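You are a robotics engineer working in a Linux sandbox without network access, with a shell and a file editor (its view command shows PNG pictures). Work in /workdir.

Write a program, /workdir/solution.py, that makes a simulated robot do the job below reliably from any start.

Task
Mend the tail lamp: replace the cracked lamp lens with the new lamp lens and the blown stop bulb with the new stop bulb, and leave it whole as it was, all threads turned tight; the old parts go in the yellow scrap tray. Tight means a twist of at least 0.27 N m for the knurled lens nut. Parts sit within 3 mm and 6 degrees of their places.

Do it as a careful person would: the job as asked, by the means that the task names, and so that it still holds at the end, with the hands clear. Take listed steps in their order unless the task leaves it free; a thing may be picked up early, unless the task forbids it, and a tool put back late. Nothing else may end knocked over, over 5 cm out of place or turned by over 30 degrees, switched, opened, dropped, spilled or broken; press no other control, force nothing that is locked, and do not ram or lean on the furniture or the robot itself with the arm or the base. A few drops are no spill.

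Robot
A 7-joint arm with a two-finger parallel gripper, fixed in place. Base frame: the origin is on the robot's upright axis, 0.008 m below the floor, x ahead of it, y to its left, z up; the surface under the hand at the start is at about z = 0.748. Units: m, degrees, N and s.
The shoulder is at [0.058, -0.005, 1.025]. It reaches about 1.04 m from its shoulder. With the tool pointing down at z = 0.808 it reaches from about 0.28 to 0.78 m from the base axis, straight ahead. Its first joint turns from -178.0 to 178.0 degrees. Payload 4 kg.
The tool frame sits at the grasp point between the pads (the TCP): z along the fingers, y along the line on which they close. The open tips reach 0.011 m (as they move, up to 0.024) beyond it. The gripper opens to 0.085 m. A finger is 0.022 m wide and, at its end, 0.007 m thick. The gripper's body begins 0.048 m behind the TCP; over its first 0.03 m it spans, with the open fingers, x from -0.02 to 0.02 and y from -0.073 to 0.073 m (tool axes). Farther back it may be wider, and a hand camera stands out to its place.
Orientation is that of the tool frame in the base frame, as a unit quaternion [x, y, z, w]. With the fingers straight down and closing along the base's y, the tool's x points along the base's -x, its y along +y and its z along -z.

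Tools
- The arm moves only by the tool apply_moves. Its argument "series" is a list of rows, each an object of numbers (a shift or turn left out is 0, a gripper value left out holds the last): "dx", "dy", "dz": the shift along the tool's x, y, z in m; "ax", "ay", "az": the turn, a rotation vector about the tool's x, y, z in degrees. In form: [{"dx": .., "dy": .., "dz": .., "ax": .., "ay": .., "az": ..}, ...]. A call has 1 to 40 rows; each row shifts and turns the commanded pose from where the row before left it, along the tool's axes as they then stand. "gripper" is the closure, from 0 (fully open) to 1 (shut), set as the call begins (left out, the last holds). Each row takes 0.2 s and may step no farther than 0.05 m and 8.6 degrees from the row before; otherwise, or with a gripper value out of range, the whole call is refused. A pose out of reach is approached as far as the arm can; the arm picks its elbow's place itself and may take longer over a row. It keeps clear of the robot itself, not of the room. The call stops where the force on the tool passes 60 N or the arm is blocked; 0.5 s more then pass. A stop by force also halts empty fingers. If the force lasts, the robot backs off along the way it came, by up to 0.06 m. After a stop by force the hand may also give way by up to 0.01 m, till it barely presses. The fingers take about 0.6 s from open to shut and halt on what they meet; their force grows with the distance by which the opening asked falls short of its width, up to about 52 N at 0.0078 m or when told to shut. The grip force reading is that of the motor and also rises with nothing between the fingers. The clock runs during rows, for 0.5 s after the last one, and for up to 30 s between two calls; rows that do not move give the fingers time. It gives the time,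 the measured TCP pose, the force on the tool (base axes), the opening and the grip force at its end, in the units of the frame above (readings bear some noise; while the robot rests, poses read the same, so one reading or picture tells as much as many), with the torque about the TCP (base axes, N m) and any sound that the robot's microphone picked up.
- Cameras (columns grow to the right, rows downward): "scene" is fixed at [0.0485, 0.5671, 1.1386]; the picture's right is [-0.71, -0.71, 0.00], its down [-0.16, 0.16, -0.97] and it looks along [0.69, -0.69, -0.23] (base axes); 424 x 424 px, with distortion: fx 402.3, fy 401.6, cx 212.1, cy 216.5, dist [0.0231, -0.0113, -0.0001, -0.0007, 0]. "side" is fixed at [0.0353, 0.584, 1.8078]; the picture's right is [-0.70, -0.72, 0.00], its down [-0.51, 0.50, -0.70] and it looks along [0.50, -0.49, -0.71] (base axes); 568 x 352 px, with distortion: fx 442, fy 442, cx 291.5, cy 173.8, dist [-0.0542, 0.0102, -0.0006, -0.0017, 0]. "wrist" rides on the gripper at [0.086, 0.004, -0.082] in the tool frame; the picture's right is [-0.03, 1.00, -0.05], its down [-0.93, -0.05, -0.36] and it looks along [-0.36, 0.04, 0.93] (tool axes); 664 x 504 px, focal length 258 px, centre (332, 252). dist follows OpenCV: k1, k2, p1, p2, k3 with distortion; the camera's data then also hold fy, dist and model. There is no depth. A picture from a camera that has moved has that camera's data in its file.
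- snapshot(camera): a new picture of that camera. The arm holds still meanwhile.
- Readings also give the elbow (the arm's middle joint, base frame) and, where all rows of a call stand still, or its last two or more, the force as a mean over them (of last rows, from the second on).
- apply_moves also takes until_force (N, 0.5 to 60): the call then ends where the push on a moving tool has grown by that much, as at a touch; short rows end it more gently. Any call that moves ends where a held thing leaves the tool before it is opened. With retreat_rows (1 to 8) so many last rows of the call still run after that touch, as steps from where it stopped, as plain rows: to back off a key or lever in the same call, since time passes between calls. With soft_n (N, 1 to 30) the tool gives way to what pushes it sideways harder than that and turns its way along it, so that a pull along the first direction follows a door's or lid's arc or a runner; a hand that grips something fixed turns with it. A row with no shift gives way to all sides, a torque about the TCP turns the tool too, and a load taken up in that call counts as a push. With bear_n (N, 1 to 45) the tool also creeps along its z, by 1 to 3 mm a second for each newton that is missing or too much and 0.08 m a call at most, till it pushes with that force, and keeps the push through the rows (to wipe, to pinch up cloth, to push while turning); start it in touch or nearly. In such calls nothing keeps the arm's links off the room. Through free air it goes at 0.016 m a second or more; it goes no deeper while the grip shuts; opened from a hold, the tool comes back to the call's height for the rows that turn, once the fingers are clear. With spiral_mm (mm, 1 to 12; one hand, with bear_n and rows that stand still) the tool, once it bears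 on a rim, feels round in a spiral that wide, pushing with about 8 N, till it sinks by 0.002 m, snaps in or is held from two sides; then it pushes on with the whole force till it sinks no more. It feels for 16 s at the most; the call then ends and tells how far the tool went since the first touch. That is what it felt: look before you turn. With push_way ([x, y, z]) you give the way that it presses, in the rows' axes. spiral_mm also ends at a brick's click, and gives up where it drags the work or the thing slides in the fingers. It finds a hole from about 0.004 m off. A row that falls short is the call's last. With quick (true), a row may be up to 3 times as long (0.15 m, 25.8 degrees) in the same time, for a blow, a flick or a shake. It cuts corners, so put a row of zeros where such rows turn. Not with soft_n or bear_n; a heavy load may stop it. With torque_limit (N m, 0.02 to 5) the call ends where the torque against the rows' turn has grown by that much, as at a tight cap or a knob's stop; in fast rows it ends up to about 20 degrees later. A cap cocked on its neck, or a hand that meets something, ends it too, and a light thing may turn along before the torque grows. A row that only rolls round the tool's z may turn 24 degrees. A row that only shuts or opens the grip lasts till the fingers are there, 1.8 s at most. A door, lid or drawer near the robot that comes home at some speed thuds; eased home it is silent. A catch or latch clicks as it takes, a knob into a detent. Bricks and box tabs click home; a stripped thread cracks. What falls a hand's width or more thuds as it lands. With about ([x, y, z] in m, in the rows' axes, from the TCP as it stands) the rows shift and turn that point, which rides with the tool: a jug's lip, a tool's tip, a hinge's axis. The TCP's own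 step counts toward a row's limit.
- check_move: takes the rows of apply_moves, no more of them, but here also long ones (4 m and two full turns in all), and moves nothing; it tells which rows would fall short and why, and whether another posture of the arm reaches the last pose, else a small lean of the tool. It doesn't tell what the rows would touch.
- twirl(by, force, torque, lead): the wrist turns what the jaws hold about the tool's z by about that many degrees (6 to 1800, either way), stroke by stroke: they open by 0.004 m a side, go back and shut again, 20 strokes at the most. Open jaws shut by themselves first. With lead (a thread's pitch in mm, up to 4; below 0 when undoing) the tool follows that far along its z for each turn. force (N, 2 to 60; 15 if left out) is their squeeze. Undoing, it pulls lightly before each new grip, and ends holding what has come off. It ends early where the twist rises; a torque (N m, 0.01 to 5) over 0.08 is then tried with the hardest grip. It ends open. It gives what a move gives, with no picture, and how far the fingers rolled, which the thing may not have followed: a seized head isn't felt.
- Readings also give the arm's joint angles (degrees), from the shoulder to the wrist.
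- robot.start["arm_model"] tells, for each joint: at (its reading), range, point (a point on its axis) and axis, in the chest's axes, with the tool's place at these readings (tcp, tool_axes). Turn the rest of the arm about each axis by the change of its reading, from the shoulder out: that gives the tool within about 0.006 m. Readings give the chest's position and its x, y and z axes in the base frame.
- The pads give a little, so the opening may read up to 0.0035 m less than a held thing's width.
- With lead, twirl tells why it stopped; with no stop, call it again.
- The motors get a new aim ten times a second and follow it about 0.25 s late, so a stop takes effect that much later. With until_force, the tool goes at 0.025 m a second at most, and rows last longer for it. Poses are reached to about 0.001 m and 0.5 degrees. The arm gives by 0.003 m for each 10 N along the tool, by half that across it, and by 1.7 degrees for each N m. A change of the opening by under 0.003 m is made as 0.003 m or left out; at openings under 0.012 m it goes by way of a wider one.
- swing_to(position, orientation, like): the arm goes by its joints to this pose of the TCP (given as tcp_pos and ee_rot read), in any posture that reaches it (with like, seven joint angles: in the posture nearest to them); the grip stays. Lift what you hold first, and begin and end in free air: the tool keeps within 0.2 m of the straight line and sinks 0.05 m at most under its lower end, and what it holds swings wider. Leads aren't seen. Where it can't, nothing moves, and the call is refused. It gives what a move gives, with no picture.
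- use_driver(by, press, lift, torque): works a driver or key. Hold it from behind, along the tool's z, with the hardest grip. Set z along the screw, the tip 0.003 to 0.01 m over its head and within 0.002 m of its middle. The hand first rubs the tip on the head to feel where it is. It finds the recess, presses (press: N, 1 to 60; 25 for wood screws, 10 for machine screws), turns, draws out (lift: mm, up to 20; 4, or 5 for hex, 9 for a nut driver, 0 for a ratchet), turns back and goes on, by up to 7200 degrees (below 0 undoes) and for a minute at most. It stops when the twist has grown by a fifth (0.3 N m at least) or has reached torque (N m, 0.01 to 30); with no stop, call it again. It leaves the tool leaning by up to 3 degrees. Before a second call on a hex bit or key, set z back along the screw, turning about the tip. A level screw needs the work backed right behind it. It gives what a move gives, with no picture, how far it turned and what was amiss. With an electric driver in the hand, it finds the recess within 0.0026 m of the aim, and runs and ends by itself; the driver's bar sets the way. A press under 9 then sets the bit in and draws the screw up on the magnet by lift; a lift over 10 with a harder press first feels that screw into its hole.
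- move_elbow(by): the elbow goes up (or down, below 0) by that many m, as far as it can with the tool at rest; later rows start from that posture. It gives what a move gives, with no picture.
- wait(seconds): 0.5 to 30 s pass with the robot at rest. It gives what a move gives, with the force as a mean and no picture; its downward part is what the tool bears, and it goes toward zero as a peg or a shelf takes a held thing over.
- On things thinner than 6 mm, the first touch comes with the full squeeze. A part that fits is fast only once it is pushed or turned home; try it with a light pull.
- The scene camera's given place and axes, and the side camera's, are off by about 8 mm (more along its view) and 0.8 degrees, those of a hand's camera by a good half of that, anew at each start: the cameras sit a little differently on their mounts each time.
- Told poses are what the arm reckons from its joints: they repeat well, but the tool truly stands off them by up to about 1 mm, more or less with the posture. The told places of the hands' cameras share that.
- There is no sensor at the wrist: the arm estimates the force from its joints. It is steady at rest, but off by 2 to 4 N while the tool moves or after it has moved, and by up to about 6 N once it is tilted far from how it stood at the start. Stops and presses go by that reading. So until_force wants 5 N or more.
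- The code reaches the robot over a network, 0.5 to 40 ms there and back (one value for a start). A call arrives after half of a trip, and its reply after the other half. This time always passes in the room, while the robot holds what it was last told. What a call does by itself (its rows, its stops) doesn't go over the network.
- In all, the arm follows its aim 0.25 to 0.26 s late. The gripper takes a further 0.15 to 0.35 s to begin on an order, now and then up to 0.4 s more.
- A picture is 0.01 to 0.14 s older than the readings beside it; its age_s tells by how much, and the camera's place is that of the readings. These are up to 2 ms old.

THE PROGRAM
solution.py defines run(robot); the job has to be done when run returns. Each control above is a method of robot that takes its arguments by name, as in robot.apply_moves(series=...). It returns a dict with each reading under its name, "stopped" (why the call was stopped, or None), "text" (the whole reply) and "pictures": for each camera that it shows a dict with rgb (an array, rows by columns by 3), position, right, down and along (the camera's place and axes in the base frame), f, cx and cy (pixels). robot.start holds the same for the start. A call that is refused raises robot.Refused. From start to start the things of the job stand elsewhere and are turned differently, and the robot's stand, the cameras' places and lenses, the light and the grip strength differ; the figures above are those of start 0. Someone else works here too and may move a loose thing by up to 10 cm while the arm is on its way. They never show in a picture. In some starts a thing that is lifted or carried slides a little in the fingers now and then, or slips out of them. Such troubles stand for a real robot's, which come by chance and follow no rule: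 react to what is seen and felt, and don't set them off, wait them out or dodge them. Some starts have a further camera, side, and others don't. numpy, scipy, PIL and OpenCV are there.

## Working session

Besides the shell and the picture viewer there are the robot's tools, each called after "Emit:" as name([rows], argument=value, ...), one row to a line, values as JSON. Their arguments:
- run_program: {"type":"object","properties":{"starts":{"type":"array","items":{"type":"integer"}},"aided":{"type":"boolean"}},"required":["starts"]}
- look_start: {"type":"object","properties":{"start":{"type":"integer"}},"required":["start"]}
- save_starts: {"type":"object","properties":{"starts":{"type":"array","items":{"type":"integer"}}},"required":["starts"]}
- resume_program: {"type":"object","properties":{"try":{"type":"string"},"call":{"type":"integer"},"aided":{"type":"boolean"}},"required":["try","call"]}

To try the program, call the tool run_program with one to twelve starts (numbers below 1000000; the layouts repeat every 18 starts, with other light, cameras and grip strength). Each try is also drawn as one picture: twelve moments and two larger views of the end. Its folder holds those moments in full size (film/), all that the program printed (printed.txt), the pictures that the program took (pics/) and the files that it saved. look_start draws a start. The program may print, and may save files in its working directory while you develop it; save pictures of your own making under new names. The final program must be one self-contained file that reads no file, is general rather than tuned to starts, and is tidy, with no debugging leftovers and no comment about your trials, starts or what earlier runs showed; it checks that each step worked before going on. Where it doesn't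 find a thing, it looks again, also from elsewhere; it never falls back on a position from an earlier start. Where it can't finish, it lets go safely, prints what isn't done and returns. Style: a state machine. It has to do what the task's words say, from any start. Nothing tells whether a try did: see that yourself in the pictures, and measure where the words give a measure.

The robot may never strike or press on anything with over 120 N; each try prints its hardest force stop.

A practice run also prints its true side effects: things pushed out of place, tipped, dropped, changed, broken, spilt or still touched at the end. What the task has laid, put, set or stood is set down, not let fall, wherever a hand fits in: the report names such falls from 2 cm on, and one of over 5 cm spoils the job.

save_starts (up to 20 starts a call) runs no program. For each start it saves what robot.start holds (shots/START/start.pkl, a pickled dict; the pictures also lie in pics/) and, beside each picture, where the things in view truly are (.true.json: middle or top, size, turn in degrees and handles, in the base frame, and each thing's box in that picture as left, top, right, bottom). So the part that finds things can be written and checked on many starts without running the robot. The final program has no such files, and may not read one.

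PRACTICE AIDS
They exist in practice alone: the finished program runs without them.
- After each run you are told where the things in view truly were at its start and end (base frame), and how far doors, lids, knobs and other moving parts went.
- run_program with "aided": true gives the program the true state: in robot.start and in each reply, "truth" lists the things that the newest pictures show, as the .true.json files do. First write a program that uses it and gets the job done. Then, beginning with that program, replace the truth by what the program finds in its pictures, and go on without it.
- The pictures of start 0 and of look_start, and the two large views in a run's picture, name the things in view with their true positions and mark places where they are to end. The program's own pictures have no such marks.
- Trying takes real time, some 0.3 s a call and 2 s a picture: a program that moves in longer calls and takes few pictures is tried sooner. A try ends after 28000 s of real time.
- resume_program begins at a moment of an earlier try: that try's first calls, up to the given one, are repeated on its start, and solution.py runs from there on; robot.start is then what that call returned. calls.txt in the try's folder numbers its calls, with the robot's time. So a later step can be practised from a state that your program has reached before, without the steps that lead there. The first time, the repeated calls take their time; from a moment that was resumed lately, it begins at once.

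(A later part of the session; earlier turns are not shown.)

```bash
cd /workdir && cat src/20_arm.py src/30_sight.py
```

```text
# --------------------------------------------------------------------------------------------- arm

FULL_OPENING = 0.085


class Setback(Exception):
    """A step did not work out; its state may try again."""


class Dropped(Setback):
    """What the hand held has left it."""


class Arm:
    """Moves in the base frame, on top of the robot's relative rows."""

    def __init__(self, robot):
        self.robot = robot
        self.held_at = None
        self.sounds = ""
        self.read(robot.start)
        model = robot.start["arm_model"]
        joints = np.array(model["point"])
        self.shoulder = np.array([*joints[0, :2], joints[1, 2]]) + robot.start["chest position"]
        self.upper = norm(joints[3] - joints[1])
        self.fore = norm(joints[5] - joints[3])
        self.hand = norm(model["tcp"] - joints[5])
        self.span = self.upper + self.fore - 0.010

    def read(self, reply):
        self.pose = Pose(reply["tcp_pos"], Rotation.from_quat(reply["ee_rot"]).as_matrix())
        self.force = np.array(reply.get("mean force", reply["force"]), float)
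        self.twist = -float(np.dot(reply["ft_torque"], self.pose.z))
        self.opening = reply["grip_width"]
        self.squeeze = reply["grasp_force"]
        self.joints = np.array(reply["joint angles"], float)
        self.stopped = reply["stopped"]
        self.sounds += "".join(line for line in reply["text"].splitlines() if line.startswith("heard"))

    def posture(self, pose):
        """The joint angles for a tool pose, with the elbow up."""
        v = pose.p - self.hand * pose.z - self.shoulder
        a, b, d = self.upper, self.fore, norm(v)
        bend = np.degrees(np.arccos(np.clip((d * d - a * a - b * b) / (2 * a * b), -1, 1)))
        lean = angle_between(Z, v) - np.degrees(np.arccos(np.clip((a * a + d * d - b * b) / (2 * a * d), -1, 1)))
        m = (turn(bearing(v) * Z) @ turn((lean + bend) * Y)).T @ pose.R
        return np.array([bearing(v), lean, 0.0, bend, -bearing(m[:, 2]), angle_between(Z, m[:, 2]),
                         wrap(180 - bearing([-m[2, 0], m[2, 1]]))])

    def ease(self, pose):
        """Degrees left to the nearest joint limit or straight wrist."""
        q = self.posture(pose)
        return min(140 - q[3], 150 - abs(q[4]), q[5] - 20, 113 - q[5], 168 - abs(q[6]))

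    def lean_needed(self, pose):
        """The rotation vector that leans the tool just enough for the arm to reach its place."""
        out = pose.p - self.shoulder
        d = norm(out)
        widest = np.degrees(np.arccos(np.clip((d * d + self.hand ** 2 - self.span ** 2) / (2 * d * self.hand), -1, 1)))
        return unit(np.cross(pose.z, out)) * max(0.0, angle_between(pose.z, out) - widest)

    def within_reach(self, pose):
        return pose.turned(self.lean_needed(pose))

    def path(self, goal, step):
        """Poses on a straight line to the goal, rolling the way round that the last joint allows."""
        start = self.pose
        tip = swing(start.z, goal.z)
        roll = bearing(((turn(tip) @ start.R).T @ goal.R)[:, 0])
        roll += 360 * np.round((self.joints[6] - self.posture(goal)[6] - roll) / 360)
        count = max(1, int(np.ceil(max(norm(goal.p - start.p) / step, np.hypot(norm(tip), roll) / 8.0))))
        while True:
            poses = [start] + [
                self.within_reach(Pose(start.p + s * (goal.p - start.p), turn(s * tip) @ start.R @ turn(s * roll * Z)))
                for s in np.arange(1, count + 1) / count]
            if all(norm(turn_vector(a.R.T @ b.R)) < 8.5 for a, b in itertools.pairwise(poses)):
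                return poses
            count += 1

    def send(self, steps, **options):
        """Run rows given as (shift, turn) in the tool's axes; tells whether they were stopped."""
        rows = [dict(zip(("dx", "dy", "dz", "ax", "ay", "az"), map(float, (*shift, *by)))) for shift, by in steps]
        for first in range(0, len(rows), 40):
            self.read(self.robot.apply_moves(series=rows[first:first + 40], **options))
            if self.held_at and self.opening < self.held_at - 0.003:
                self.held_at = None
                raise Dropped("it slipped out of the fingers")
            if self.stopped:
                break
        return bool(self.stopped)

    def move(self, goal, step=0.04, **options):
        steps = [a.inverse() * b for a, b in itertools.pairwise(self.path(goal, step))]
        return self.send([(s.p, turn_vector(s.R)) for s in steps], **options)

    def go(self, goal, step=0.04):
        if self.move(goal, step):
            raise Setback(f"the arm was stopped: {self.stopped}")

    def settle(self, goal, tolerance=0.0006):
        """Go to a pose and take out what the joints' friction leaves over."""
        goal = self.within_reach(goal)
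        for _ in range(4):
            shift, by = goal.p - self.pose.p, turn_vector(goal.R @ self.pose.R.T)
            if norm(shift) < tolerance and norm(by) < 900 * tolerance:
                break
            share = 1.0 if norm(shift) > 0.002 or norm(by) > 2 else 0.7
            self.go(self.pose.shifted(share * shift).turned(share * by), 0.02)

    def rise(self, height, step=0.02):
        self.go(self.pose.shifted(height * Z), step)

    def roll(self, angle, feed=0.0, pace=24.0, **options):
        count = int(np.ceil(abs(angle) / pace)) or 1
        return self.send([(feed / count * Z, angle / count * Z)] * count, **options)

    def rest(self, rows=1, **options):
        self.send([(np.zeros(3), np.zeros(3))] * rows, **options)

    def grip(self, opening):
        self.held_at = None
        self.rest(gripper=float(np.clip(1 - opening / FULL_OPENING, 0, 1)))

    def take(self, width, hard=False):
        self.grip(0 if hard else width - 0.006)
        if abs(self.opening - width + 0.0005) > 0.003:
            found = self.opening
            self.grip(max(width, found) + 0.012)
            raise Setback(f"the fingers closed to {found:.4f} m on a thing {width:.4f} m wide")
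        self.held_at = self.opening

    def raise_elbow(self):
        if abs(self.joints[2]) > 30:
            self.read(self.robot.move_elbow(by=0.15))

    def unwind(self, goal):
        """Go to a pose; an arm that stands with its elbow far round is brought there by its joints."""
        for offset in (0 * Z, 0.05 * Z, 0.06 * goal.y, -0.06 * goal.y, -0.08 * goal.x):
            if self.joints[1] > 0 and abs(self.joints[2]) < 45:
                break
            via = goal.shifted(offset)
            try:
                self.read(self.robot.swing_to(position=via.p.tolist(), like=self.posture(via).tolist(),
                                              orientation=Rotation.from_matrix(via.R).as_quat().tolist()))
            except self.robot.Refused:
                continue
        self.go(goal)


# ------------------------------------------------------------------------------------------- sight

VIVID = 2.0 * np.eye(3) - 1.0 / 3  # makes a change of colour count for more than one of brightness


class View:
    """A picture with its camera; `mount` is how the camera truly stands against its told pose."""

    def __init__(self, picture, mount=Pose(), hand=None, load=None):
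        self.rgb = cv2.GaussianBlur(picture["rgb"].astype(np.float32), (0, 0), 0.6)
        self.told = Pose(picture["position"], np.array([picture[axis] for axis in ("right", "down", "along")]).T)
        self.camera = self.told * mount
        self.focal, self.centre = picture["f"], np.array([picture["cx"], picture["cy"]]) - 0.5
        self.hand = hand
        self.clear = np.ones(self.rgb.shape[:2], np.float32)
        for thing in filter(None, (hand, load)):
            for part in thing.bodies:
                cv2.fillConvexPoly(self.clear, cv2.convexHull(self.project(thing.at(part.points)).astype(np.int32)), 0)
        self.clear = cv2.erode(self.clear, np.ones((9, 9)))

    def project(self, points, camera=None):
        q = (camera or self.camera).local(points)
        return self.focal * q[..., :2] / np.maximum(q[..., 2:], 0.005) + self.centre

    def inside(self, pixels, border=2):
        return ((pixels >= border) & (pixels < np.array(self.rgb.shape[1::-1]) - 1 - border)).all(-1)

    @cached_property
    def tints(self):
        """For each colour that matters, how well each pixel has it (0 to 1)."""
        hue, saturation, value = cv2.split(cv2.cvtColor(self.rgb, cv2.COLOR_RGB2HSV))
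        log = np.log(cv2.GaussianBlur(self.rgb, (0, 0), 1.2) + 25)
        smooth = np.hypot(norm(cv2.Sobel(log, -1, 1, 0)), norm(cv2.Sobel(log, -1, 0, 1))) < 0.3
        labels, _ = ndimage.label(ndimage.binary_erosion(smooth & (value > 30) & (self.clear > 0), border_value=1))
        area = np.bincount(labels.ravel())
        vivid = np.bincount(labels.ravel(), saturation.ravel()) / area
        table = (area > 0.04 * labels.size) & (vivid > 0.13) & (vivid < 0.58)
        table[0] = False
        table &= np.abs(vivid - vivid[np.argmax(area * table)]) < 0.07
        bare = ndimage.binary_dilation(table[labels], iterations=3).astype(np.float32)
        bare = cv2.morphologyEx(bare, cv2.MORPH_CLOSE, np.ones((5, 5)))

        def tint(hues, saturations, darkest):
            return (1 - bare) * band(wrap(hue), *hues, 5) * band(saturation, *saturations, 0.06) * band(value, darkest, 999, 15)

        tints = {"bare": bare, "red": tint((-30, 16), (0.62, 2), 40), "amber": tint((17, 48), (0.55, 2), 50),
                 "pink": tint((-35, 24), (0.15, 0.68), 90), "cream": tint((27, 68), (0.15, 0.68), 110),
                 "yellow": tint((30, 66), (0.42, 2), 40), "brass": tint((22, 62), (0.48, 2), 15),
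                 "grey": tint((-999, 999), (-1, 0.2), 55), "paper": tint((-999, 999), (-1, 0.22), 120),
                 "black": tint((-999, 999), (-1, 0.4), -99) * band(value, -99, 80, 15)}
        return tints | {"not " + name: 1 - tints[name] for name in ("grey", "black")}

    def sees(self, points):
        pixels = self.project(points)
        return self.inside(pixels) * sample(self.clear, pixels)

    def outline(self, thing, others=(), spacing=3.0):
        """Visible points on the outlines of a thing's parts (its own axes), with their outward normals."""
        points, normals = [], []
        for part in thing.parts:
            pixels = self.project(thing.at(part.points))
            loop = cv2.convexHull(pixels.astype(np.float32), returnPoints=False)[:, 0]
            loop = np.append(loop, loop[0])
            sides = np.diff(pixels[loop], axis=0)
            run = np.append(0, np.cumsum(norm(sides)))
            marks = np.arange(spacing / 2, run[-1], max(spacing, run[-1] / 300))
            side = np.searchsorted(run, marks) - 1
            found = np.stack([np.interp(marks, run, axis) for axis in part.points[loop].T], -1)
            seen = ~thing.hides(thing.at(found), self.camera.p, -0.0003, but=part)
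            points.append(found[seen])
            normals.append(unit(sides[side][seen, ::-1] * [1, -1]))
        points, normals = np.vstack(points), np.vstack(normals)
        seen = self.inside(self.project(thing.at(points)))
        for other in (self.hand, *others):
            if other:
                seen &= ~other.hides(thing.at(points), self.camera.p, 0.001)
        return points[seen], normals[seen]

    def edges(self, pixels, normals, reach):
        """The offset of the likeliest edge along each normal, and how distinct it is (0 to 1)."""
        steps = np.arange(-np.ceil(2 * reach + 2), np.ceil(2 * reach + 2) + 0.1, 0.5)
        line = pixels[:, None] + steps[:, None] * normals[:, None]
        left, mid, right = (sample(self.rgb, line + k * normals[:, None, ::-1] * [1, -1]) @ VIVID for k in (-1.5, 0, 1.5))
        colour = (left + mid + right) / 3
        slope = norm(colour[:, 2:] - colour[:, :-2])
        contrast = np.maximum(slope - norm(left - right)[:, 1:-1] / 3, 0) / (colour[:, 1:-1].sum(-1) / 1.7 + 80)
        distinct = (contrast ** 2 / (contrast ** 2 + 0.03 ** 2))[:, 1:-1]
        before, peak, after = slope[:, :-2], slope[:, 1:-1], slope[:, 2:]
        distinct *= (peak >= before) & (peak > after)
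        offset = steps[2:-2] + 0.25 * (after - before) / np.maximum(2 * peak - before - after, np.abs(after - before) + 1e-6)
        best = np.arange(len(pixels)), np.argmax(distinct * np.exp(-0.5 * (offset / reach) ** 2), axis=1)
        return offset[best], distinct[best]


def band(values, low, high, soft):
    return np.clip(np.minimum(values - low, high - values) / (2 * soft) + 0.5, 0, 1)


def sample(image, pixels):
    flat = np.asarray(pixels, np.float32).reshape(-1, 1, 2)
    values = [cv2.remap(image, flat[k:k + 30000], None, cv2.INTER_LINEAR, borderMode=cv2.BORDER_REPLICATE)
              for k in range(0, len(flat), 30000)]
    return np.concatenate(values or [[]]).reshape(pixels.shape[:-1] + image.shape[2:])


def fit(thing, views, leeway, reach=6.0, frame=None, others=()):
    """Move a thing till its outlines lie on edges.

    leeway: how far each of these may well be off, 0 where it is known: shift (3) and turn (3) in
    `frame`, scale, stretch (3), and the camera's shift (3) and turn (3).
    """
    frame = frame or Pose(thing.pose.p)
    leeway = np.pad(np.array(leeway, float), (0, 16 - len(leeway)))
    basis = np.diag(leeway)[leeway > 0]

    def varied(u):
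        q = u @ basis
        pose = frame * Pose(q[:3], turn(q[3:6])) * frame.inverse() * thing.pose
        return Thing(thing.parts, pose, thing.size * (1 + q[6] + q[7:10])), Pose(q[10:13], turn(q[13:]))

    u = np.zeros(len(basis))
    for near in np.geomspace(reach, 0.6, 12).clip(1.0):
        now, mount = varied(u)
        nudged = [varied(u + 1e-3 * e) for e in np.eye(len(u))]
        slopes, offsets, weights = [], [], []
        for view in views:
            points, normals = view.outline(now, others)
            pixels = view.project(now.at(points), view.camera * mount)
            offset, distinct = view.edges(pixels, normals, near)
            slopes.append(np.stack([((view.project(t.at(points), view.camera * m) - pixels) * normals).sum(-1)
                                    for t, m in nudged], -1) / 1e-3)
            offsets.append(offset)
            weights.append(distinct)
        slopes, offsets, weights = np.vstack(slopes), np.hstack(offsets), np.hstack(weights)
        step = np.zeros(len(u))
        for _ in range(3):
            weighted = slopes.T * weights / (1 + ((offsets - slopes @ step) / near) ** 2) ** 2 / near ** 2
            step = np.linalg.solve(weighted @ slopes + np.eye(len(u)), weighted @ offsets - u)
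        u += step
    now, mount = varied(u)
    now.support = (weights * np.exp(-0.5 * offsets ** 2)).sum() / (len(weights) + 3)
    now.evidence = now.support ** 2 * len(weights)
    return now, mount


def tint_at(views, name, points, unseen=0.0):
    """How well points have a colour, as the mean over the views that see them."""
    seen = [view.sees(points) for view in views]
    total = sum(weight * sample(view.tints[name], view.project(points)) for view, weight in zip(views, seen))
    return (total + 0.05 * unseen) / (sum(seen) + 0.05)


def grid(centre, extent, cell):
    steps = np.arange(-extent, extent + cell / 2, cell)
    return centre + steps[None, :, None] * X + steps[:, None, None] * Y


def sightings(marks, views, centre, extent, possible, count=5):
    """The poses on the level of `centre` where the coloured marks match best, with their scores."""
    cell = 0.003
    plan = grid(centre, extent + 0.12, cell)
    maps = {name: cv2.GaussianBlur(tint_at(views, name, plan + points[0, 2] * Z, 0.5 * name.startswith("not")), (0, 0), 0.8)
            for name, points in marks.items()}
    places = plan[(tint_at(views, "bare", plan + 0.012 * Z, 1.0) < 0.6) & (norm(plan - centre) < extent)]
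    places = places[possible(places)]
    yaws = np.arange(0, 360, 10)
    scores = np.ones((len(yaws), len(places)))
    for score, yaw in zip(scores, yaws):
        for name, points in marks.items():
            cells = np.rint((places[:, None] + points @ turn(yaw * Z).T - plan[0, 0])[..., :2] / cell).astype(int)
            score *= maps[name][tuple(cells.clip(0, len(plan) - 1).T[::-1])].mean(0)
    for _ in range(count):
        if not (scores > 0.1).any():
            break
        yaw, place = np.unravel_index(scores.argmax(), scores.shape)
        yield Pose(places[place], turn(yaws[yaw] * Z)), scores[yaw, place]
        scores[:, norm(places - places[place]) < 0.015] = 0
```

```bash
cd /workdir && cat src/35_find.py src/40_bench.py
```

```text
def patch(xs, ys, z):
    return np.array([[x, y, z] for x in xs for y in ys])


def two_tone(first, second, z):
    half = patch((0.016, 0.035, 0.054), (-0.019, 0, 0.019), z)
    return {first: half * [-1, 1, 1], second: half}


def dot(tint, z):
    return {tint: ring(0.006, z)[::5], "not " + tint: ring(0.019, z)[::3]}


OLD_LENS, NEW_LENS, OLD_BULB, NEW_BULB = "cracked lens", "new lens", "blown bulb", "new bulb"
LENS_NUT, SCRAP_TRAY, LAMP, LEAFLET = "lens nut", "scrap tray", "lamp", "leaflet"

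# How a loose thing is known: its shape, its colours as seen from above, and the ways it can lie.
Kind = namedtuple("Kind", "parts marks rests slips", defaults=[[0]])
LENS_RESTS = [Pose().turned(a * X, about=LENS_HEIGHT / 2 * Z) for a in (0, 90, 180, 270)]
BULB_RESTS = [Pose(GLOBE_RADIUS * Z, turn((BULB_SAG - 90) * Y))]
NUT_RESTS = [Pose()]
CAP_MARK = {"brass": patch((0.018, 0.023), (-0.003, 0.003), 0.009)}
KINDS = {LAMP: Kind(SHUT_LAMP, two_tone("pink", "cream", LENS_TOP) | {"grey": ring(0.005, LENS_TOP + NUT_RIM)}, [Pose()]),
         OLD_LENS: Kind(LENS, two_tone("pink", "cream", LENS_HEIGHT), LENS_RESTS, [0, -0.006, 0.006]),
         NEW_LENS: Kind(LENS, two_tone("red", "amber", LENS_HEIGHT), LENS_RESTS, [0, -0.006, 0.006]),
         OLD_BULB: Kind(BULB, dot("black", GLOBE_RADIUS) | CAP_MARK, BULB_RESTS),
         NEW_BULB: Kind(BULB, dot("grey", GLOBE_RADIUS) | CAP_MARK, BULB_RESTS),
         LENS_NUT: Kind(NUT, dot("grey", NUT_RIM), NUT_RESTS)}
ON_TABLE = [0.005, 0.005, 0.0007, 0, 0, 12]


def largest_patch(mask):
    labels, count = ndimage.label(mask)
    return labels == 1 + np.argmax(np.bincount(labels.ravel(), minlength=2)[1:])


def find_trays(views, centre, extent):
    cell = 0.003
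    plan = grid(centre, extent + 0.15, cell)
    yellow = ndimage.binary_opening(tint_at(views, "yellow", plan + TRAY_HEIGHT * Z) > 0.55, np.ones((5, 5)))
    points = plan[largest_patch(yellow)]
    if len(points) * cell ** 2 < 0.3 * TRAY_LENGTH * TRAY_WIDTH:
        return []
    middle, sides, angle = cv2.minAreaRect(points[:, :2].astype(np.float32))
    pose = Pose([*middle, centre[2]], turn((angle + 90 * (sides[1] > sides[0])) * Z))
    size = np.clip([max(sides) / TRAY_LENGTH, min(sides) / TRAY_WIDTH, 1], 0.85, 1.15)
    tray, _ = fit(Thing(TRAY, pose, size), views, [0.005, 0.005, 0, 0, 0, 3, 0, 0.03, 0.03, 0.02], 4)
    tray.score = 1.0
    return [tray]


def find_things(name, views, centre, extent, size, possible=lambda places: slice(None), leeway=ON_TABLE):
    """Whatever may be that thing within `extent` of a place on the table, the likeliest first."""
    if name == SCRAP_TRAY:
        return find_trays(views, centre, extent)
    kind, found = KINDS[name], []
    for pose, score in sightings(kind.marks, views, centre, extent, possible):
        if any(thing.support > 0.6 and norm((thing.centre() - pose.p)[:2]) < 0.03 for thing in found):
            continue
        starts = [pose * Pose(rest.p * size + slip * X, rest.R) for rest in kind.rests for slip in kind.slips]
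        best = max((fit(Thing(kind.parts, start, size), views, leeway)[0] for start in starts), key=lambda thing: thing.evidence)
        best.score = score
        found.append(best)
    return sorted(found, key=lambda thing: -thing.support * thing.score ** 0.5)


def find_in_hand(load, view, tool):
    """A held thing: where it is thought to be, or where it has slid to between the pads."""
    pads = Pose(tool.at(0.015 * Z), tool.R)
    stayed, _ = fit(load, [view], [0.0007, 0.0003, 0.0007, 0.5, 2, 0.5], 2.5, pads)
    away = unit(pads.p - view.camera.p)
    across = np.cross(tool.y, away)
    starts = [load.put(load.pose.shifted(u * across + v * away)) for u in np.arange(-0.009, 0.01, 0.003) for v in (-0.005, 0, 0.005)]
    slid = [fit(start, [view], [0.002, 0.0003, 0.002, 0.5, 4, 0.5], 4, pads)[0] for start in starts]
    slid = max(slid, key=lambda thing: thing.support - 4 * norm(thing.centre() - load.centre()))
    return slid if slid.support > stayed.support + 0.1 else stayed


def find_leaflet(views, centre, outward):
    """The leaflet that leans back behind the lamp, as a wedge on its lower edge."""
    plan = grid(centre, 0.5, 0.004)
    paper = (tint_at(views, "paper", plan) > 0.5) & ((plan - centre) @ heading(outward) > 0.06)
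    points = plan[largest_patch(ndimage.binary_closing(ndimage.binary_opening(paper), iterations=3))]
    if len(points) < 300:
        return None
    edges = []
    for yaw in outward + np.arange(-30, 31):
        frame = Pose(centre, turn(yaw * Z))
        depth, along, _ = frame.local(points).T
        front = np.percentile(depth, 0.3)
        edges.append((np.sum(depth < front + 0.012), frame, front, along[depth < front + 0.03]))
    _, frame, front, along = max(edges, key=lambda edge: edge[0])
    ends = min(along.min(), along.max() - 0.44), max(along.max(), along.min() + 0.44)
    return Thing([Part([[front + back, end, z] for end in ends for back, z in ((0, 0), (0.2, 0), (0.2, 0.29))])], frame)


# ------------------------------------------------------------------------------------------- bench


class Bench:
    """What is known of the work place, and the ways of finding out."""

    def __init__(self, robot, arm):
        self.robot, self.arm = robot, arm
        self.mount = Pose()
        self.table, self.size = 0.745, 1.0  # first guesses, until the lamp is measured
        self.things = {}
        self.load = None  # what the hand holds, in the tool's frame
        self.overviews, self.close_ups = [], []
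        self.ahead = self.first_bearing()

    @property
    def lamp(self):
        return self.things[LAMP]

    def on_table(self, point):
        return np.array([*point[:2], self.table])

    def outward(self, point):
        return bearing(point - self.arm.shoulder)

    def carried(self):
        return self.load and self.load.put(self.arm.pose * self.load.pose)

    def first_bearing(self):
        """Which way the gaudy things lie, by the fixed camera."""
        view = View(self.robot.start["pictures"]["scene"])
        foot = self.on_table(self.arm.shoulder) + 0.025 * Z
        plan = grid(foot, 0.9, 0.005)
        plan = plan[np.abs(norm(plan - foot) - 0.62) < 0.28]
        way = sum(unit(tint_at([view], name, plan) @ (plan - foot)) for name in ("yellow", "red"))
        return bearing(way + 0.01 * (self.arm.pose.p - foot))

    def look(self):
        picture = self.robot.snapshot(camera="wrist")["pictures"]["wrist"]
        return View(picture, self.mount, Thing(hand_parts(self.arm.opening), self.arm.pose), self.carried())

    def travel(self, goal):
        """Go up, across and down, with the hand and its load above everything on the table."""
        arm = self.arm
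        bulk = np.vstack([hand_skin(0.03)] + ([self.load.points()] if self.load else []))
        level = self.table + STUD_TOP + 0.025 - min((bulk @ pose.R.T)[:, 2].min() for pose in arm.path(goal, 0.05))
        if arm.pose.p[2] < level - 0.005:
            arm.go(arm.pose.at_height(level), 0.025)
        arm.go(goal.at_height(max(level, goal.p[2])))
        arm.raise_elbow()
        if goal.p[2] < level:
            arm.go(goal, 0.025)

    def overview(self, way, radius=0.53, height=0.32):
        along = View(self.robot.start["pictures"]["wrist"]).told.z @ Rotation.from_quat(self.robot.start["ee_rot"]).as_matrix()
        place = self.on_table(self.arm.shoulder) + radius * heading(way) + height * Z
        return Pose(place, pointing_down(way + 180, -angle_between(along, Z) - 3))

    def survey(self, attempt=0):
        """Pictures of the whole work place; later attempts take them from elsewhere."""
        ways, radius = (((-20, 0, 20), 0.53), ((30, 10, -10, -30), 0.42), ((-34, -12, 12, 34), 0.58))[attempt % 3]
        cameras = [picture["position"] for name, picture in self.robot.start["pictures"].items() if name != "wrist"]
        self.overviews = []
        for way in ways:
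            pose = self.overview(self.ahead + way, radius)
            if all(norm((pose.p - camera)[:2]) > 0.22 for camera in cameras):
                self.travel(pose)
                self.overviews.append(self.look())
        return self.overviews

    def look_at(self, point, poses, distance, aside=0.04):
        """Pictures of a point for some (roll, pitch) of the tool, the roll counted from the outward way."""
        views = []
        for way, pitch in poses:
            R = pointing_down(self.outward(point) + 180 + way, pitch)
            goal = Pose(point - R @ [aside, 0, distance], R)
            while self.gap(self.arm.within_reach(goal).at(hand_skin(FULL_OPENING)), only=[LEAFLET]) < 0.025:
                goal = goal.shifted(0.01 * Z - 0.01 * heading(self.outward(point)))
            self.travel(goal)
            views.append(self.look())
        return views

    def look_closely(self, point, distance):
        side = -80 if self.arm.joints[6] < 0 else 80
        self.close_ups = self.look_at(self.on_table(point) + 0.02 * Z, [(side, 18), (0, 0), (-side, 18)], distance, 0.02)
        return self.close_ups

    def measure_lamp(self, lamp):
        """Fit the lamp and the camera's mount together, to pictures from all round."""
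        views = self.look_at(lamp.at(0.04 * Z), [(80, 22), (0, -20), (-80, 22)], 0.135, 0.035)
        leeway = [0.01, 0.01, 0.015, 0, 0, 4, 0.04, 0, 0, 0, 0.005, 0.005, 0.007, 0.6, 0.6, 0.6]
        top = Thing(lens_parts(LENS_SEAT)[1:], lamp.pose, 1.0)
        top, mount = max((fit(top.put(top.pose.shifted(lift * Z)), views + self.overviews, leeway, 14) for lift in (-0.015, 0, 0.015)),
                         key=lambda result: result[0].support)
        views += self.look_at(top.at((LENS_TOP + NUT_HEIGHT) * Z), [(-120, 0), (0, 0), (120, 0)], 0.04, 0)
        for view in views + self.overviews:
            view.camera = view.camera * mount
        lamp, rest = fit(Thing(SHUT_LAMP, top.pose, top.size), views, leeway, 4)
        if lamp.support < 0.5:
            raise Setback("what looked like the lamp does not have its shape")
        for view in views + self.overviews:
            view.camera = view.camera * rest
        self.mount = self.mount * mount * rest
        self.things[LAMP], self.table, self.size = lamp, lamp.pose.p[2], lamp.size[0]
        self.ahead = self.outward(lamp.pose.p)
        self.close_ups = views

    def candidates(self, name, views, centre, extent):
        """Sightings of a thing that are over the table and are not something else that is known."""
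        plan = grid(self.lamp.pose.p, 0.7, 0.01)
        bare = ndimage.binary_opening(tint_at(self.overviews + views, "bare", plan) > 0.3)
        top = plan[bare & largest_patch(ndimage.binary_dilation(bare, iterations=2))]
        table = Part(top - Z, top + Z, self.lamp.points())
        others = [thing for other, thing in self.things.items() if other not in (name, SCRAP_TRAY)]

        def possible(places):
            clear = [other.distance(places + 0.012 * Z) > 0.003 for other in others]
            return np.all([table.heights(places).max(-1) < 0, *clear], axis=0)

        return find_things(name, views, self.on_table(centre), extent, self.size, possible)

    def locate(self, name):
        """Find a loose thing from close by: where it was last seen, else anywhere on the table."""
        leads = [self.things.pop(name)] if name in self.things else []
        for attempt in range(4):
            if attempt or not leads:
                leads = self.candidates(name, self.survey(attempt - 1), self.lamp.pose.p, 0.65)[:2]
            for lead in leads:
                for _ in range(2):
                    place = lead.centre()
                    views = self.look_closely(place, 0.11 + 0.45 * norm(np.ptp(lead.points(), axis=0)))
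                    if not (found := self.candidates(name, views, place, 0.14)):
                        break
                    lead = found[0]
                    if lead.support * lead.score ** 0.5 > 0.22 and norm((lead.centre() - place)[:2]) < 0.04:
                        self.things[name] = lead
                        return lead
        raise Setback(f"the {name} is nowhere to be seen")

    def gap(self, points, only=None, but=()):
        """The least distance from points to the known things."""
        gaps = [0.05]
        for name, thing in self.things.items():
            if name not in but and (only is None or name in only):
                corners = thing.points()
                near = points[((points > corners.min(0) - 0.05) & (points < corners.max(0) + 0.05)).all(-1)]
                gaps.append(thing.distance(near).min(initial=1))
        return min(gaps)

    def clutter(self, points):
        """How much of these points stands where the last close pictures show something unknown."""
        points = points[points[:, 2] < self.table + 0.06]
        weight = 1 - (points[:, 2] - self.table) / 0.06
        for view in self.close_ups:
            weight *= tint_at([view], "bare", points) < 0.5
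        weight *= tint_at(self.close_ups, "bare", points, 1.0) < 0.5
        feet = points[weight > 0] * [1, 1, 0] + (self.table + 0.012) * Z
        unknown = np.ones(len(feet), bool)
        for name, thing in self.things.items():
            unknown &= thing.distance(feet) > (0.1 if name == SCRAP_TRAY else 0.006)
        return weight[weight > 0][unknown].sum()

    def cost(self, tool, opening, but=()):
        """How awkward a tool pose is: 0 if it is easily reached and clear of everything."""
        lean = norm(self.arm.lean_needed(tool))
        tool = self.arm.within_reach(tool)
        points = tool.at(hand_skin(opening))
        bulk = points[hand_skin(opening)[:, 2] < -0.02]
        tight = max(0, 0.005 - self.gap(points, but=but), 0.012 - self.gap(bulk, but=but), self.table + 0.012 - bulk[:, 2].min())
        return lean + 3 * max(0, 5 - self.arm.ease(tool)) + 3000 * tight

    def free_spots(self, views):
        """Places on the bare table in easy reach, with the room round each, the best first."""
        cell = 0.01
        plan = grid(self.lamp.pose.p, 0.5, cell)
        bare = tint_at(self.overviews, "bare", plan) > 0.4
        bare &= tint_at(views, "bare", plan, 1.0) > 0.4
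        for thing in self.things.values():
            bare &= thing.distance(plan + 0.012 * Z) > 0.005
        room = ndimage.distance_transform_edt(bare) * cell
        merit = room.clip(0, 0.1) - 0.1 * norm(plan - self.lamp.pose.p)
        merit[np.abs(norm((plan - self.arm.shoulder)[..., :2]) - 0.56) > 0.11] = -1
        while merit.max() > 0:
            best = np.unravel_index(merit.argmax(), merit.shape)
            yield plan[best], room[best]
            merit[norm(plan - plan[best]) < 0.05] = -1
```

```bash
cd /workdir && cat src/50_handle.py src/60_job.py
```

```text
# ---------------------------------------------------------------------------------------- handling

# A way to take a thing: the tool's pose, the opening on the way in, the thing's width, and a demerit.
Grasp = namedtuple("Grasp", "tool opening width demerit")


def reaching(point, way, pitch=0.0, depth=0.0, aside=0.0):
    """The tool pose that has a point between its pads, `depth` beyond the TCP."""
    R = pointing_down(way, pitch)
    return Pose(point - R @ [aside, 0, depth], R)


def lens_grasps(lens):
    for flip, pitch, shift, sink in itertools.product((0, 180), (0, -12, 12, -24, 24), (0, -0.018, 0.018), (0.015, 0.009)):
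        point = lens.centre() + shift * lens.pose.x + (LENS_HEIGHT * lens.size[0] / 2 - sink) * Z
        yield Grasp(reaching(point, bearing(lens.pose.x) + flip, pitch, 0.01), 0.068, LENS_WIDTH * lens.size[0],
                    0.25 * abs(pitch) + 300 * abs(shift) + 400 * (0.015 - sink))


def nut_grasps(nut):
    for way in range(0, 360, 15):
        yield Grasp(reaching(nut.pose.p, way, depth=NUT_DEPTH), 0.038, 2 * NUT_RADIUS * nut.size[0], 0)


def bulb_grasps(bulb):
    """From above, across the globe or from end to end."""
    way, size = bearing(bulb.pose.z), bulb.size[0]
    for flip, skew, pitch in itertools.product((0, 180), (0, -12, 12, -24, 24), (0, -20, 20)):
        for opening, back in itertools.product((0.036, 0.03), (0.002, 0.006)):
            yield Grasp(reaching(bulb.pose.p + back * heading(way + skew), way + flip + skew, pitch, 0.016), opening,
                        2 * GLOBE_RADIUS * size, 0.15 * abs(skew) + 0.2 * abs(pitch) + 300 * (0.036 - opening) + 500 * back)
        if not skew:
            yield Grasp(reaching(bulb.centre(), way + flip + 90, pitch, 0.016), 0.048, (GLOBE_RADIUS - BULB_FOOT) * size,
                        9 + 0.2 * abs(pitch))


def slanting_grasps(bulb):
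    """From behind the globe, so that a tilt of the hand stands the bulb on its cap."""
    for pitch in (50, 56, 44):
        yield Grasp(reaching(bulb.pose.p, bearing(bulb.pose.z), -pitch, 0.0165, -0.004), 0.038, 2 * GLOBE_RADIUS * bulb.size[0],
                    0.2 * abs(pitch - 50))


def upright(point, step=15):
    return [Pose(point, turn(yaw * Z)) for yaw in range(0, 360, step)]


class Handler:
    """Picks things up, keeps an eye on them in the hand, and sets them down."""

    def __init__(self, robot):
        self.arm = Arm(robot)
        self.bench = Bench(robot, self.arm)
        self.held = None

    def grasp_cost(self, name, grasp):
        points = self.arm.within_reach(grasp.tool).at(hand_skin(grasp.opening))
        return (grasp.demerit + self.bench.cost(grasp.tool, grasp.opening, [name]) + self.bench.clutter(points)
                + 0.005 * abs(self.arm.posture(grasp.tool)[6]))

    def best_grasp(self, name, grasps):
        return min(grasps, key=lambda grasp: self.grasp_cost(name, grasp))

    def placing_cost(self, goal, opening=0.036):
        tool = goal * self.bench.load.pose.inverse()
        return self.bench.cost(tool, opening) + 0.005 * abs(self.arm.posture(tool)[6])

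    def close_on(self, name, thing, grasp, hard=False):
        """Come down over a thing and grip it."""
        arm = self.arm
        tool = arm.within_reach(grasp.tool)
        arm.settle(tool.at_height(arm.pose.p[2]))
        if arm.move(tool, 0.005, until_force=8) and arm.pose.p[2] > tool.p[2] + 0.003:
            arm.rise(0.03)
            raise Setback(f"the fingers met something above the {name}")
        if not arm.stopped:
            arm.settle(tool)
        arm.take(grasp.width, hard)
        pose = arm.pose.inverse() * thing.pose
        if thing.parts is LENS:
            across = max((*pose.R.T, *-pose.R.T), key=lambda axis: axis[1])
            pose = pose.turned(swing(across, Y), about=0.01 * Z)
        middle = pose.p if thing.parts is BULB and grasp.width < 0.03 else thing.put(pose).centre()
        self.held, self.bench.load = name, thing.put(pose.shifted(-middle[1] * Y))
        self.bench.things.pop(name, None)

    def pick(self, name, grasp):
        """Take a thing off the table, after a last look from just above it."""
        bench, thing = self.bench, self.bench.things[name]
        self.arm.grip(grasp.opening)
        bench.travel(grasp.tool.shifted(0.06 * Z))
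        seen, _ = fit(thing, [bench.look()], ON_TABLE, 4)
        if seen.support < 0.3 or norm(seen.centre() - thing.centre()) > 0.005:
            raise Setback(f"the {name} is no longer where it was")
        bench.things[name] = seen
        grasp = grasp._replace(tool=grasp.tool.shifted(seen.centre() - thing.centre()))
        self.close_on(name, seen, grasp)
        self.arm.rise(0.04, 0.01)
        self.check_hold(bench.look())

    def check_hold(self, view):
        """See how the load sits in the fingers now."""
        seen = find_in_hand(self.bench.carried(), view, self.arm.pose)
        self.bench.load = seen.put(self.arm.pose.inverse() * seen.pose)

    def release(self, goal=None):
        """Open the fingers and draw the hand up; the thing is then known to be where it was left."""
        bench = self.bench
        if goal:
            bench.things[self.held] = bench.carried()
        self.arm.grip(self.arm.opening + 0.012)
        self.held = bench.load = None
        self.arm.rise(0.04, 0.015)

    def set_down(self, goal):
        """Lower the load until it rests at that pose, and let go."""
        arm = self.arm
        tool = arm.within_reach(goal * self.bench.load.pose.inverse())
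        arm.go(tool.shifted(0.035 * Z), 0.025)
        arm.move(tool.shifted(-0.012 * Z), 0.004, until_force=5)
        self.release(goal)

    def put_aside(self, rests, room, cost=lambda goal: 0):
        """Set the load down on a free part of the table, in the best of some resting poses."""
        bench, views = self.bench, []
        for _ in range(4):
            spots = list(itertools.islice(bench.free_spots(views), 8))
            goals = [(rank + 500 * max(0, room - free), rest.shifted(spot)) for rank, (spot, free) in enumerate(spots) for rest in rests]
            if not goals:
                bench.survey(1)
                continue
            _, goal = min(goals, key=lambda pair: pair[0] + self.placing_cost(pair[1]) + cost(pair[1]))
            bench.travel((goal * bench.load.pose.inverse()).shifted(0.1 * Z))
            views.append(bench.look())
            self.check_hold(views[-1])
            if tint_at(views, "bare", grid(bench.on_table(goal.p), 0.6 * room, 0.005), 1.0).mean() > 0.9:
                return self.set_down(goal)
        raise Setback(f"there is no free place for the {self.held}")

    def tray_places(self, thing, rest):
        """Poses for a thing on the tray's floor, each with a demerit for a close fit."""
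        tray = self.bench.things[SCRAP_TRAY]
        inner = tray.size[:2] * [TRAY_LENGTH, TRAY_WIDTH] / 2 - 0.006
        for x, y, yaw in itertools.product(np.linspace(-0.06, 0.06, 9), np.linspace(-0.045, 0.045, 7), range(0, 360, 30)):
            laid = thing.put(Pose(R=turn((bearing(tray.pose.x) + yaw) * Z) @ rest))
            pose = laid.pose.shifted(tray.pose.at([x, y, TRAY_FLOOR]) - [*laid.centre()[:2], laid.points()[:, 2].min()])
            points = thing.put(pose).points()
            spare = (inner - np.abs(tray.pose.local(points)[:, :2])).min()
            if spare > 0.005:
                spare = min(spare, self.bench.gap(points, only=[OLD_LENS, OLD_BULB]))
                yield 600 * max(0, 0.016 - spare), pose


# --------------------------------------------------------------------------------------------- job

PITCH = 0.001  # of the nut's thread
STROKE = 260.0  # the turn of the wrist between two grips
THREAD = 0.0055  # how far the nut goes onto the stud
TIGHT, FIRM = 0.27, 0.48  # the twist that the nut must have, and the twist aimed at


class Job(Handler):
    """The state machine. A state returns the next one, or raises Setback to be tried again."""

    def __init__(self, robot):
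        super().__init__(robot)
        self.setbacks = Counter()
        self.lens_seat = None

    def run(self):
        state = self.find_lamp
        while state:
            try:
                state = state()
            except (Setback, self.arm.robot.Refused) as trouble:
                print(f"{state.__name__}: {trouble}")
                self.setbacks[state] += 1
                if self.setbacks[state] > 1 or isinstance(trouble, Dropped):
                    self.bench.look()
                    self.bench.look_closely(self.arm.pose.p, 0.2)
                    return

    def lamp_point(self, z, x=0.0):
        return self.bench.lamp.at(np.array([x, 0, z]))

    def find_lamp(self):
        bench, attempt = self.bench, self.setbacks[self.find_lamp]
        self.arm.unwind(bench.overview(bench.ahead - 20))
        centre = bench.on_table(self.arm.shoulder) + 0.65 * heading(bench.ahead)
        found = find_things(LAMP, bench.survey(attempt), centre, 0.5, 1.0, leeway=[0.01, 0.01, 0.01, 0, 0, 8])
        if not found:
            raise Setback("the lamp is not in view")
        bench.measure_lamp(found[0])
        lamp = bench.lamp
        self.lens_seat = Pose(self.lamp_point(LENS_SEAT), lamp.pose.R)
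        if leaflet := find_leaflet(bench.overviews, lamp.pose.p, bench.ahead):
            bench.things[LEAFLET] = leaflet
        for name in (SCRAP_TRAY, NEW_LENS, NEW_BULB):
            if found := bench.candidates(name, bench.overviews, lamp.pose.p, 0.6):
                bench.things[name] = found[0]
            else:
                bench.locate(name)
        return self.unscrew_nut

    # The nut is turned in strokes, with the tool's axis on the stud.

    def at_nut(self, wrist, height):
        """The tool over the stud, with its last joint at about that angle."""
        stud = self.lamp_point(0)
        return Pose(stud, pointing_down(self.bench.outward(stud) + 180 + wrist)).at_height(height)

    def regrip_nut(self, wrist, lift):
        arm = self.arm
        goal = self.at_nut(wrist, self.lamp_point(LENS_TOP)[2] + NUT_DEPTH + lift)
        if arm.opening < 0.033:
            arm.grip(0.036)
        arm.roll(arm.posture(arm.pose)[6] - wrist)
        arm.settle(goal, 0.001)
        arm.take(2 * NUT_RADIUS * self.bench.size, hard=True)

    def nut_is_free(self):
        """A light pull: either the nut comes up with the hand, or the hand goes back."""
        arm = self.arm
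        start = arm.pose.p[2]
        arm.rise(0.003)
        if arm.pose.p[2] > start + 0.0015:
            arm.rise(0.003)
            if arm.pose.p[2] > start + 0.004:
                return True
            arm.rise(-0.003)
        arm.rise(-0.003)
        return False

    def unscrew_nut(self):
        arm, bench = self.arm, self.bench
        nut = Thing(NUT, Pose(self.lamp_point(LENS_TOP)), bench.size)
        tool = self.at_nut(-STROKE / 2, nut.pose.p[2] + NUT_DEPTH)
        arm.grip(0.04)
        bench.travel(tool.shifted(0.03 * Z))
        self.close_on(LENS_NUT, nut, Grasp(tool, 0.04, 2 * NUT_RADIUS * bench.size, 0), hard=True)
        for strokes in range(1, 17):
            arm.roll(-STROKE, -PITCH * STROKE / 360)
            if self.nut_is_free():
                arm.rise(0.02, 0.005)
                return self.park_nut
            self.regrip_nut(-STROKE / 2, min(strokes * PITCH * STROKE / 360, THREAD))
        self.release()
        raise Setback("the nut does not come off")

    def park_nut(self):
        self.put_aside(upright(0 * Z, 60), 0.06)
        return self.lift_old_lens

    def lift_old_lens(self):
        arm, bench = self.arm, self.bench
        lens = Thing(LENS, self.lens_seat, bench.size)
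        bench.things[LAMP] = Thing(OPEN_LAMP, bench.lamp.pose, bench.size)
        places = list(self.tray_places(lens, np.eye(3)))

        def cost(grasp):
            hold = lens.pose.inverse() * grasp.tool
            onward = min(demerit + norm(arm.lean_needed(pose * hold)) + 3 * max(0, 5 - arm.ease(arm.within_reach(pose * hold))) for demerit, pose in places)
            return grasp.demerit + 3 * bench.cost(grasp.tool, grasp.opening) + onward

        grasp = min((grasp for grasp in lens_grasps(lens) if abs(lens.local(grasp.tool.at(0.01 * Z))[0]) < 0.001), key=cost)
        arm.grip(grasp.opening)
        bench.travel(grasp.tool.shifted(0.045 * Z))
        self.close_on(OLD_LENS, lens, grasp)
        arm.rise(STUD_TOP - LENS_SEAT + 0.015, 0.006)
        return self.scrap_part

    def scrap_part(self):
        arm, bench, name = self.arm, self.bench, self.held
        rest = bench.carried().pose.R
        rest = turn(-bearing(rest[:, 0]) * Z) @ rest
        for _ in range(3):
            places = sorted(self.tray_places(bench.load, rest), key=lambda pair: pair[0] + norm(arm.lean_needed(pair[1] * bench.load.pose.inverse())))
            _, goal = min(places[:300], key=lambda pair: pair[0] + self.placing_cost(pair[1], round(arm.opening + 0.012, 3)))
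            bench.travel((goal * bench.load.pose.inverse()).shifted(0.11 * Z))
            view = bench.look()
            self.check_hold(view)
            tray, _ = fit(bench.things[SCRAP_TRAY], [view], ON_TABLE, 4, others=[bench.carried()])
            if tray.support > 0.35 and norm(tray.pose.p - bench.things[SCRAP_TRAY].pose.p) < 0.005:
                self.set_down(goal)
                return self.pull_old_bulb if name == OLD_LENS else self.fetch_bulb
            bench.locate(SCRAP_TRAY)
        raise Setback("the tray is not where it was seen")

    def bulb_from_above(self):
        """The stop bulb in its socket, and the best grasp on it."""
        bench = self.bench
        bulb = Thing(BULB, Pose(self.lamp_point(GLOBE_SEAT, -SOCKET_X)), bench.size)
        tools = [reaching(bulb.pose.p, bearing(bench.lamp.pose.x) + flip, depth=0.011) for flip in (0, 180)]
        return bulb, Grasp(min(tools, key=lambda tool: bench.cost(tool, 0.04)), 0.04, 2 * GLOBE_RADIUS * bench.size, 0)

    def pull_old_bulb(self):
        arm, bench = self.arm, self.bench
        views = bench.look_at(self.lamp_point(GLOBE_SEAT), [(60, 0)], 0.11)
        stop, flasher = (tint_at(views, "amber", self.lamp_point(GLOBE_SEAT, x) + ring(0.007, 0)).mean() for x in (-SOCKET_X, SOCKET_X))
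        if stop > flasher + 0.2:
            bench.things[LAMP] = bench.lamp.put(bench.lamp.pose.turned(180 * Z))
        bulb, grasp = self.bulb_from_above()
        arm.grip(grasp.opening)
        bench.travel(grasp.tool.shifted(0.035 * Z))
        self.close_on(OLD_BULB, bulb, grasp, hard=True)
        arm.rise(0.035, 0.002)
        if arm.pose.p[2] < grasp.tool.p[2] + 0.025:
            raise Setback("the blown bulb does not come out")
        return self.scrap_part

    def fetch_bulb(self):
        bulb = self.bench.locate(NEW_BULB)
        grasp = self.best_grasp(NEW_BULB, slanting_grasps(bulb))
        if self.grasp_cost(NEW_BULB, grasp) < 6:
            self.pick(NEW_BULB, grasp)
            return self.insert_bulb
        self.pick(NEW_BULB, self.best_grasp(NEW_BULB, bulb_grasps(bulb)))
        return self.turn_bulb

    def turn_bulb(self):
        """Lay the bulb where and how it can be taken from behind."""
        bench = self.bench
        lying = bench.carried().pose.R

        def cost(goal):
            return sum(bench.cost(next(slanting_grasps(bench.load.put(goal.turned(skew * Z)))).tool, 0.038) for skew in (-25, 25))

        self.put_aside([Pose(GLOBE_RADIUS * bench.size * Z, turn(yaw * Z) @ lying) for yaw in range(0, 360, 20)], 0.07, cost)
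        return self.fetch_bulb

    def offer(self, goal, clearance):
        """Bring the load over its place on the lamp, and line the two up in one picture."""
        arm, bench = self.arm, self.bench
        bench.travel((goal * bench.load.pose.inverse()).shifted((clearance + 0.012) * Z))
        self.check_hold(bench.look())
        tool = goal * bench.load.pose.inverse()
        arm.settle(tool.shifted((clearance + 0.004) * Z))
        return tool

    def feel_in(self, tool, slack):
        """Lower the load to its seat, feeling round for it if need be; tells whether it got there."""
        arm = self.arm
        for _ in range(3):
            arm.move(arm.pose.at_height(tool.p[2] - 0.006), 0.003, until_force=6)
            if arm.pose.p[2] < tool.p[2] + slack:
                return True
            arm.rest(3, bear_n=8, spiral_mm=4, push_way=(-Z @ arm.pose.R).tolist())
            if arm.pose.p[2] < tool.p[2] + slack:
                return True
        return False

    def insert_bulb(self):
        self.arm.sounds = ""
        goal = min(upright(self.lamp_point(GLOBE_SEAT, -SOCKET_X), 10), key=self.placing_cost)
        if not self.feel_in(self.offer(goal, SOCKET_TOP - GLOBE_SEAT - BULB_FOOT), 0.004):
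            self.arm.rise(0.03)
            raise Setback("the bulb does not enter its socket")
        self.release()
        return self.press_bulb

    def press_bulb(self):
        arm = self.arm
        bulb, grasp = self.bulb_from_above()
        arm.grip(grasp.opening)
        self.bench.travel(grasp.tool.shifted(0.035 * Z))
        self.close_on(NEW_BULB, bulb, grasp, hard=True)
        idle, pushes = arm.force[2], 0
        while "snap" not in arm.sounds and arm.force[2] - idle < 44 and pushes < 16:
            arm.move(arm.pose.shifted(-0.003 * Z))
            pushes += 1
        arm.rise(0.003 * pushes - 0.001, 0.005)
        self.release()
        if "snap" not in arm.sounds:
            raise Setback("the bulb has not snapped home")
        return self.fetch_lens

    def fetch_lens(self):
        bench = self.bench
        bench.things[NEW_BULB] = self.bulb_from_above()[0]
        lens = bench.locate(NEW_LENS)

        def onward(grasp):
            return grasp._replace(demerit=grasp.demerit + 3 * bench.cost(self.lens_seat * lens.pose.inverse() * grasp.tool, grasp.opening, [NEW_LENS]))

        self.pick(NEW_LENS, self.best_grasp(NEW_LENS, map(onward, lens_grasps(lens))))
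        return self.seat_lens

    def seat_lens(self):
        if not self.feel_in(self.offer(self.lens_seat, STUD_TOP - LENS_SEAT), 0.003):
            self.arm.rise(0.06)
            raise Setback("the lens does not go down on its gasket")
        self.release(self.lens_seat)
        return self.fetch_nut

    def fetch_nut(self):
        nut = self.bench.locate(LENS_NUT)
        self.pick(LENS_NUT, self.best_grasp(LENS_NUT, nut_grasps(nut)))
        return self.start_nut

    def start_nut(self):
        arm, bench = self.arm, self.bench
        bench.load = bench.load.put(Pose(bench.load.pose.p, turn(180 * X)))
        goal = Pose(self.lamp_point(LENS_TOP), self.at_nut(STROKE / 2, 0).R @ bench.load.pose.R)
        if not self.feel_in(self.offer(goal, STUD_TOP - LENS_TOP), 0.0075):
            arm.rise(0.03)
            raise Setback("the nut does not find the stud")
        arm.take(2 * NUT_RADIUS * bench.size, hard=True)
        arm.rise(-0.002)
        arm.roll(STROKE, PITCH * STROKE / 360, 12, torque_limit=0.3)
        arm.rise(0.002)
        if self.nut_is_free():
            arm.rise(0.02)
            raise Setback("the thread has not taken")
        self.turned = STROKE
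        return self.run_nut_down

    def run_nut_down(self):
        arm = self.arm
        while self.turned < 9 * 360:
            self.regrip_nut(STROKE / 2, max(THREAD - PITCH * self.turned / 360, 0.001))
            start = arm.posture(arm.pose)[6]
            stopped = arm.roll(STROKE, PITCH * STROKE / 360, 14, torque_limit=0.3)
            self.turned += max(start - arm.posture(arm.pose)[6], 60)
            if stopped:
                break
        return self.tighten_nut

    def tighten_nut(self):
        """Turn on in small steps. A stop by torque would roll the hand back and undo the nut."""
        arm = self.arm
        self.regrip_nut(30, max(THREAD - PITCH * self.turned / 360, 0))
        idle, twists = arm.twist, [0.0]
        while len(twists) < 16 and min(twists[-2:]) < FIRM:
            arm.roll(5)
            twists.append(arm.twist - idle)
        arm.grip(0.036)
        twist = sorted(twists)[-2] - max(0, arm.twist - idle)
        print("twist", round(twist, 2), len(twists), round(self.turned))
        if twist > TIGHT:
            self.release()
            return self.inspect
        if self.turned < 9 * 360:
            return self.run_nut_down
        raise Setback("the nut does not come tight")

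    def inspect(self):
        self.bench.travel(self.bench.overview(self.bench.ahead - 8))
        self.bench.look()


def run(robot):
    Job(robot).run()
```

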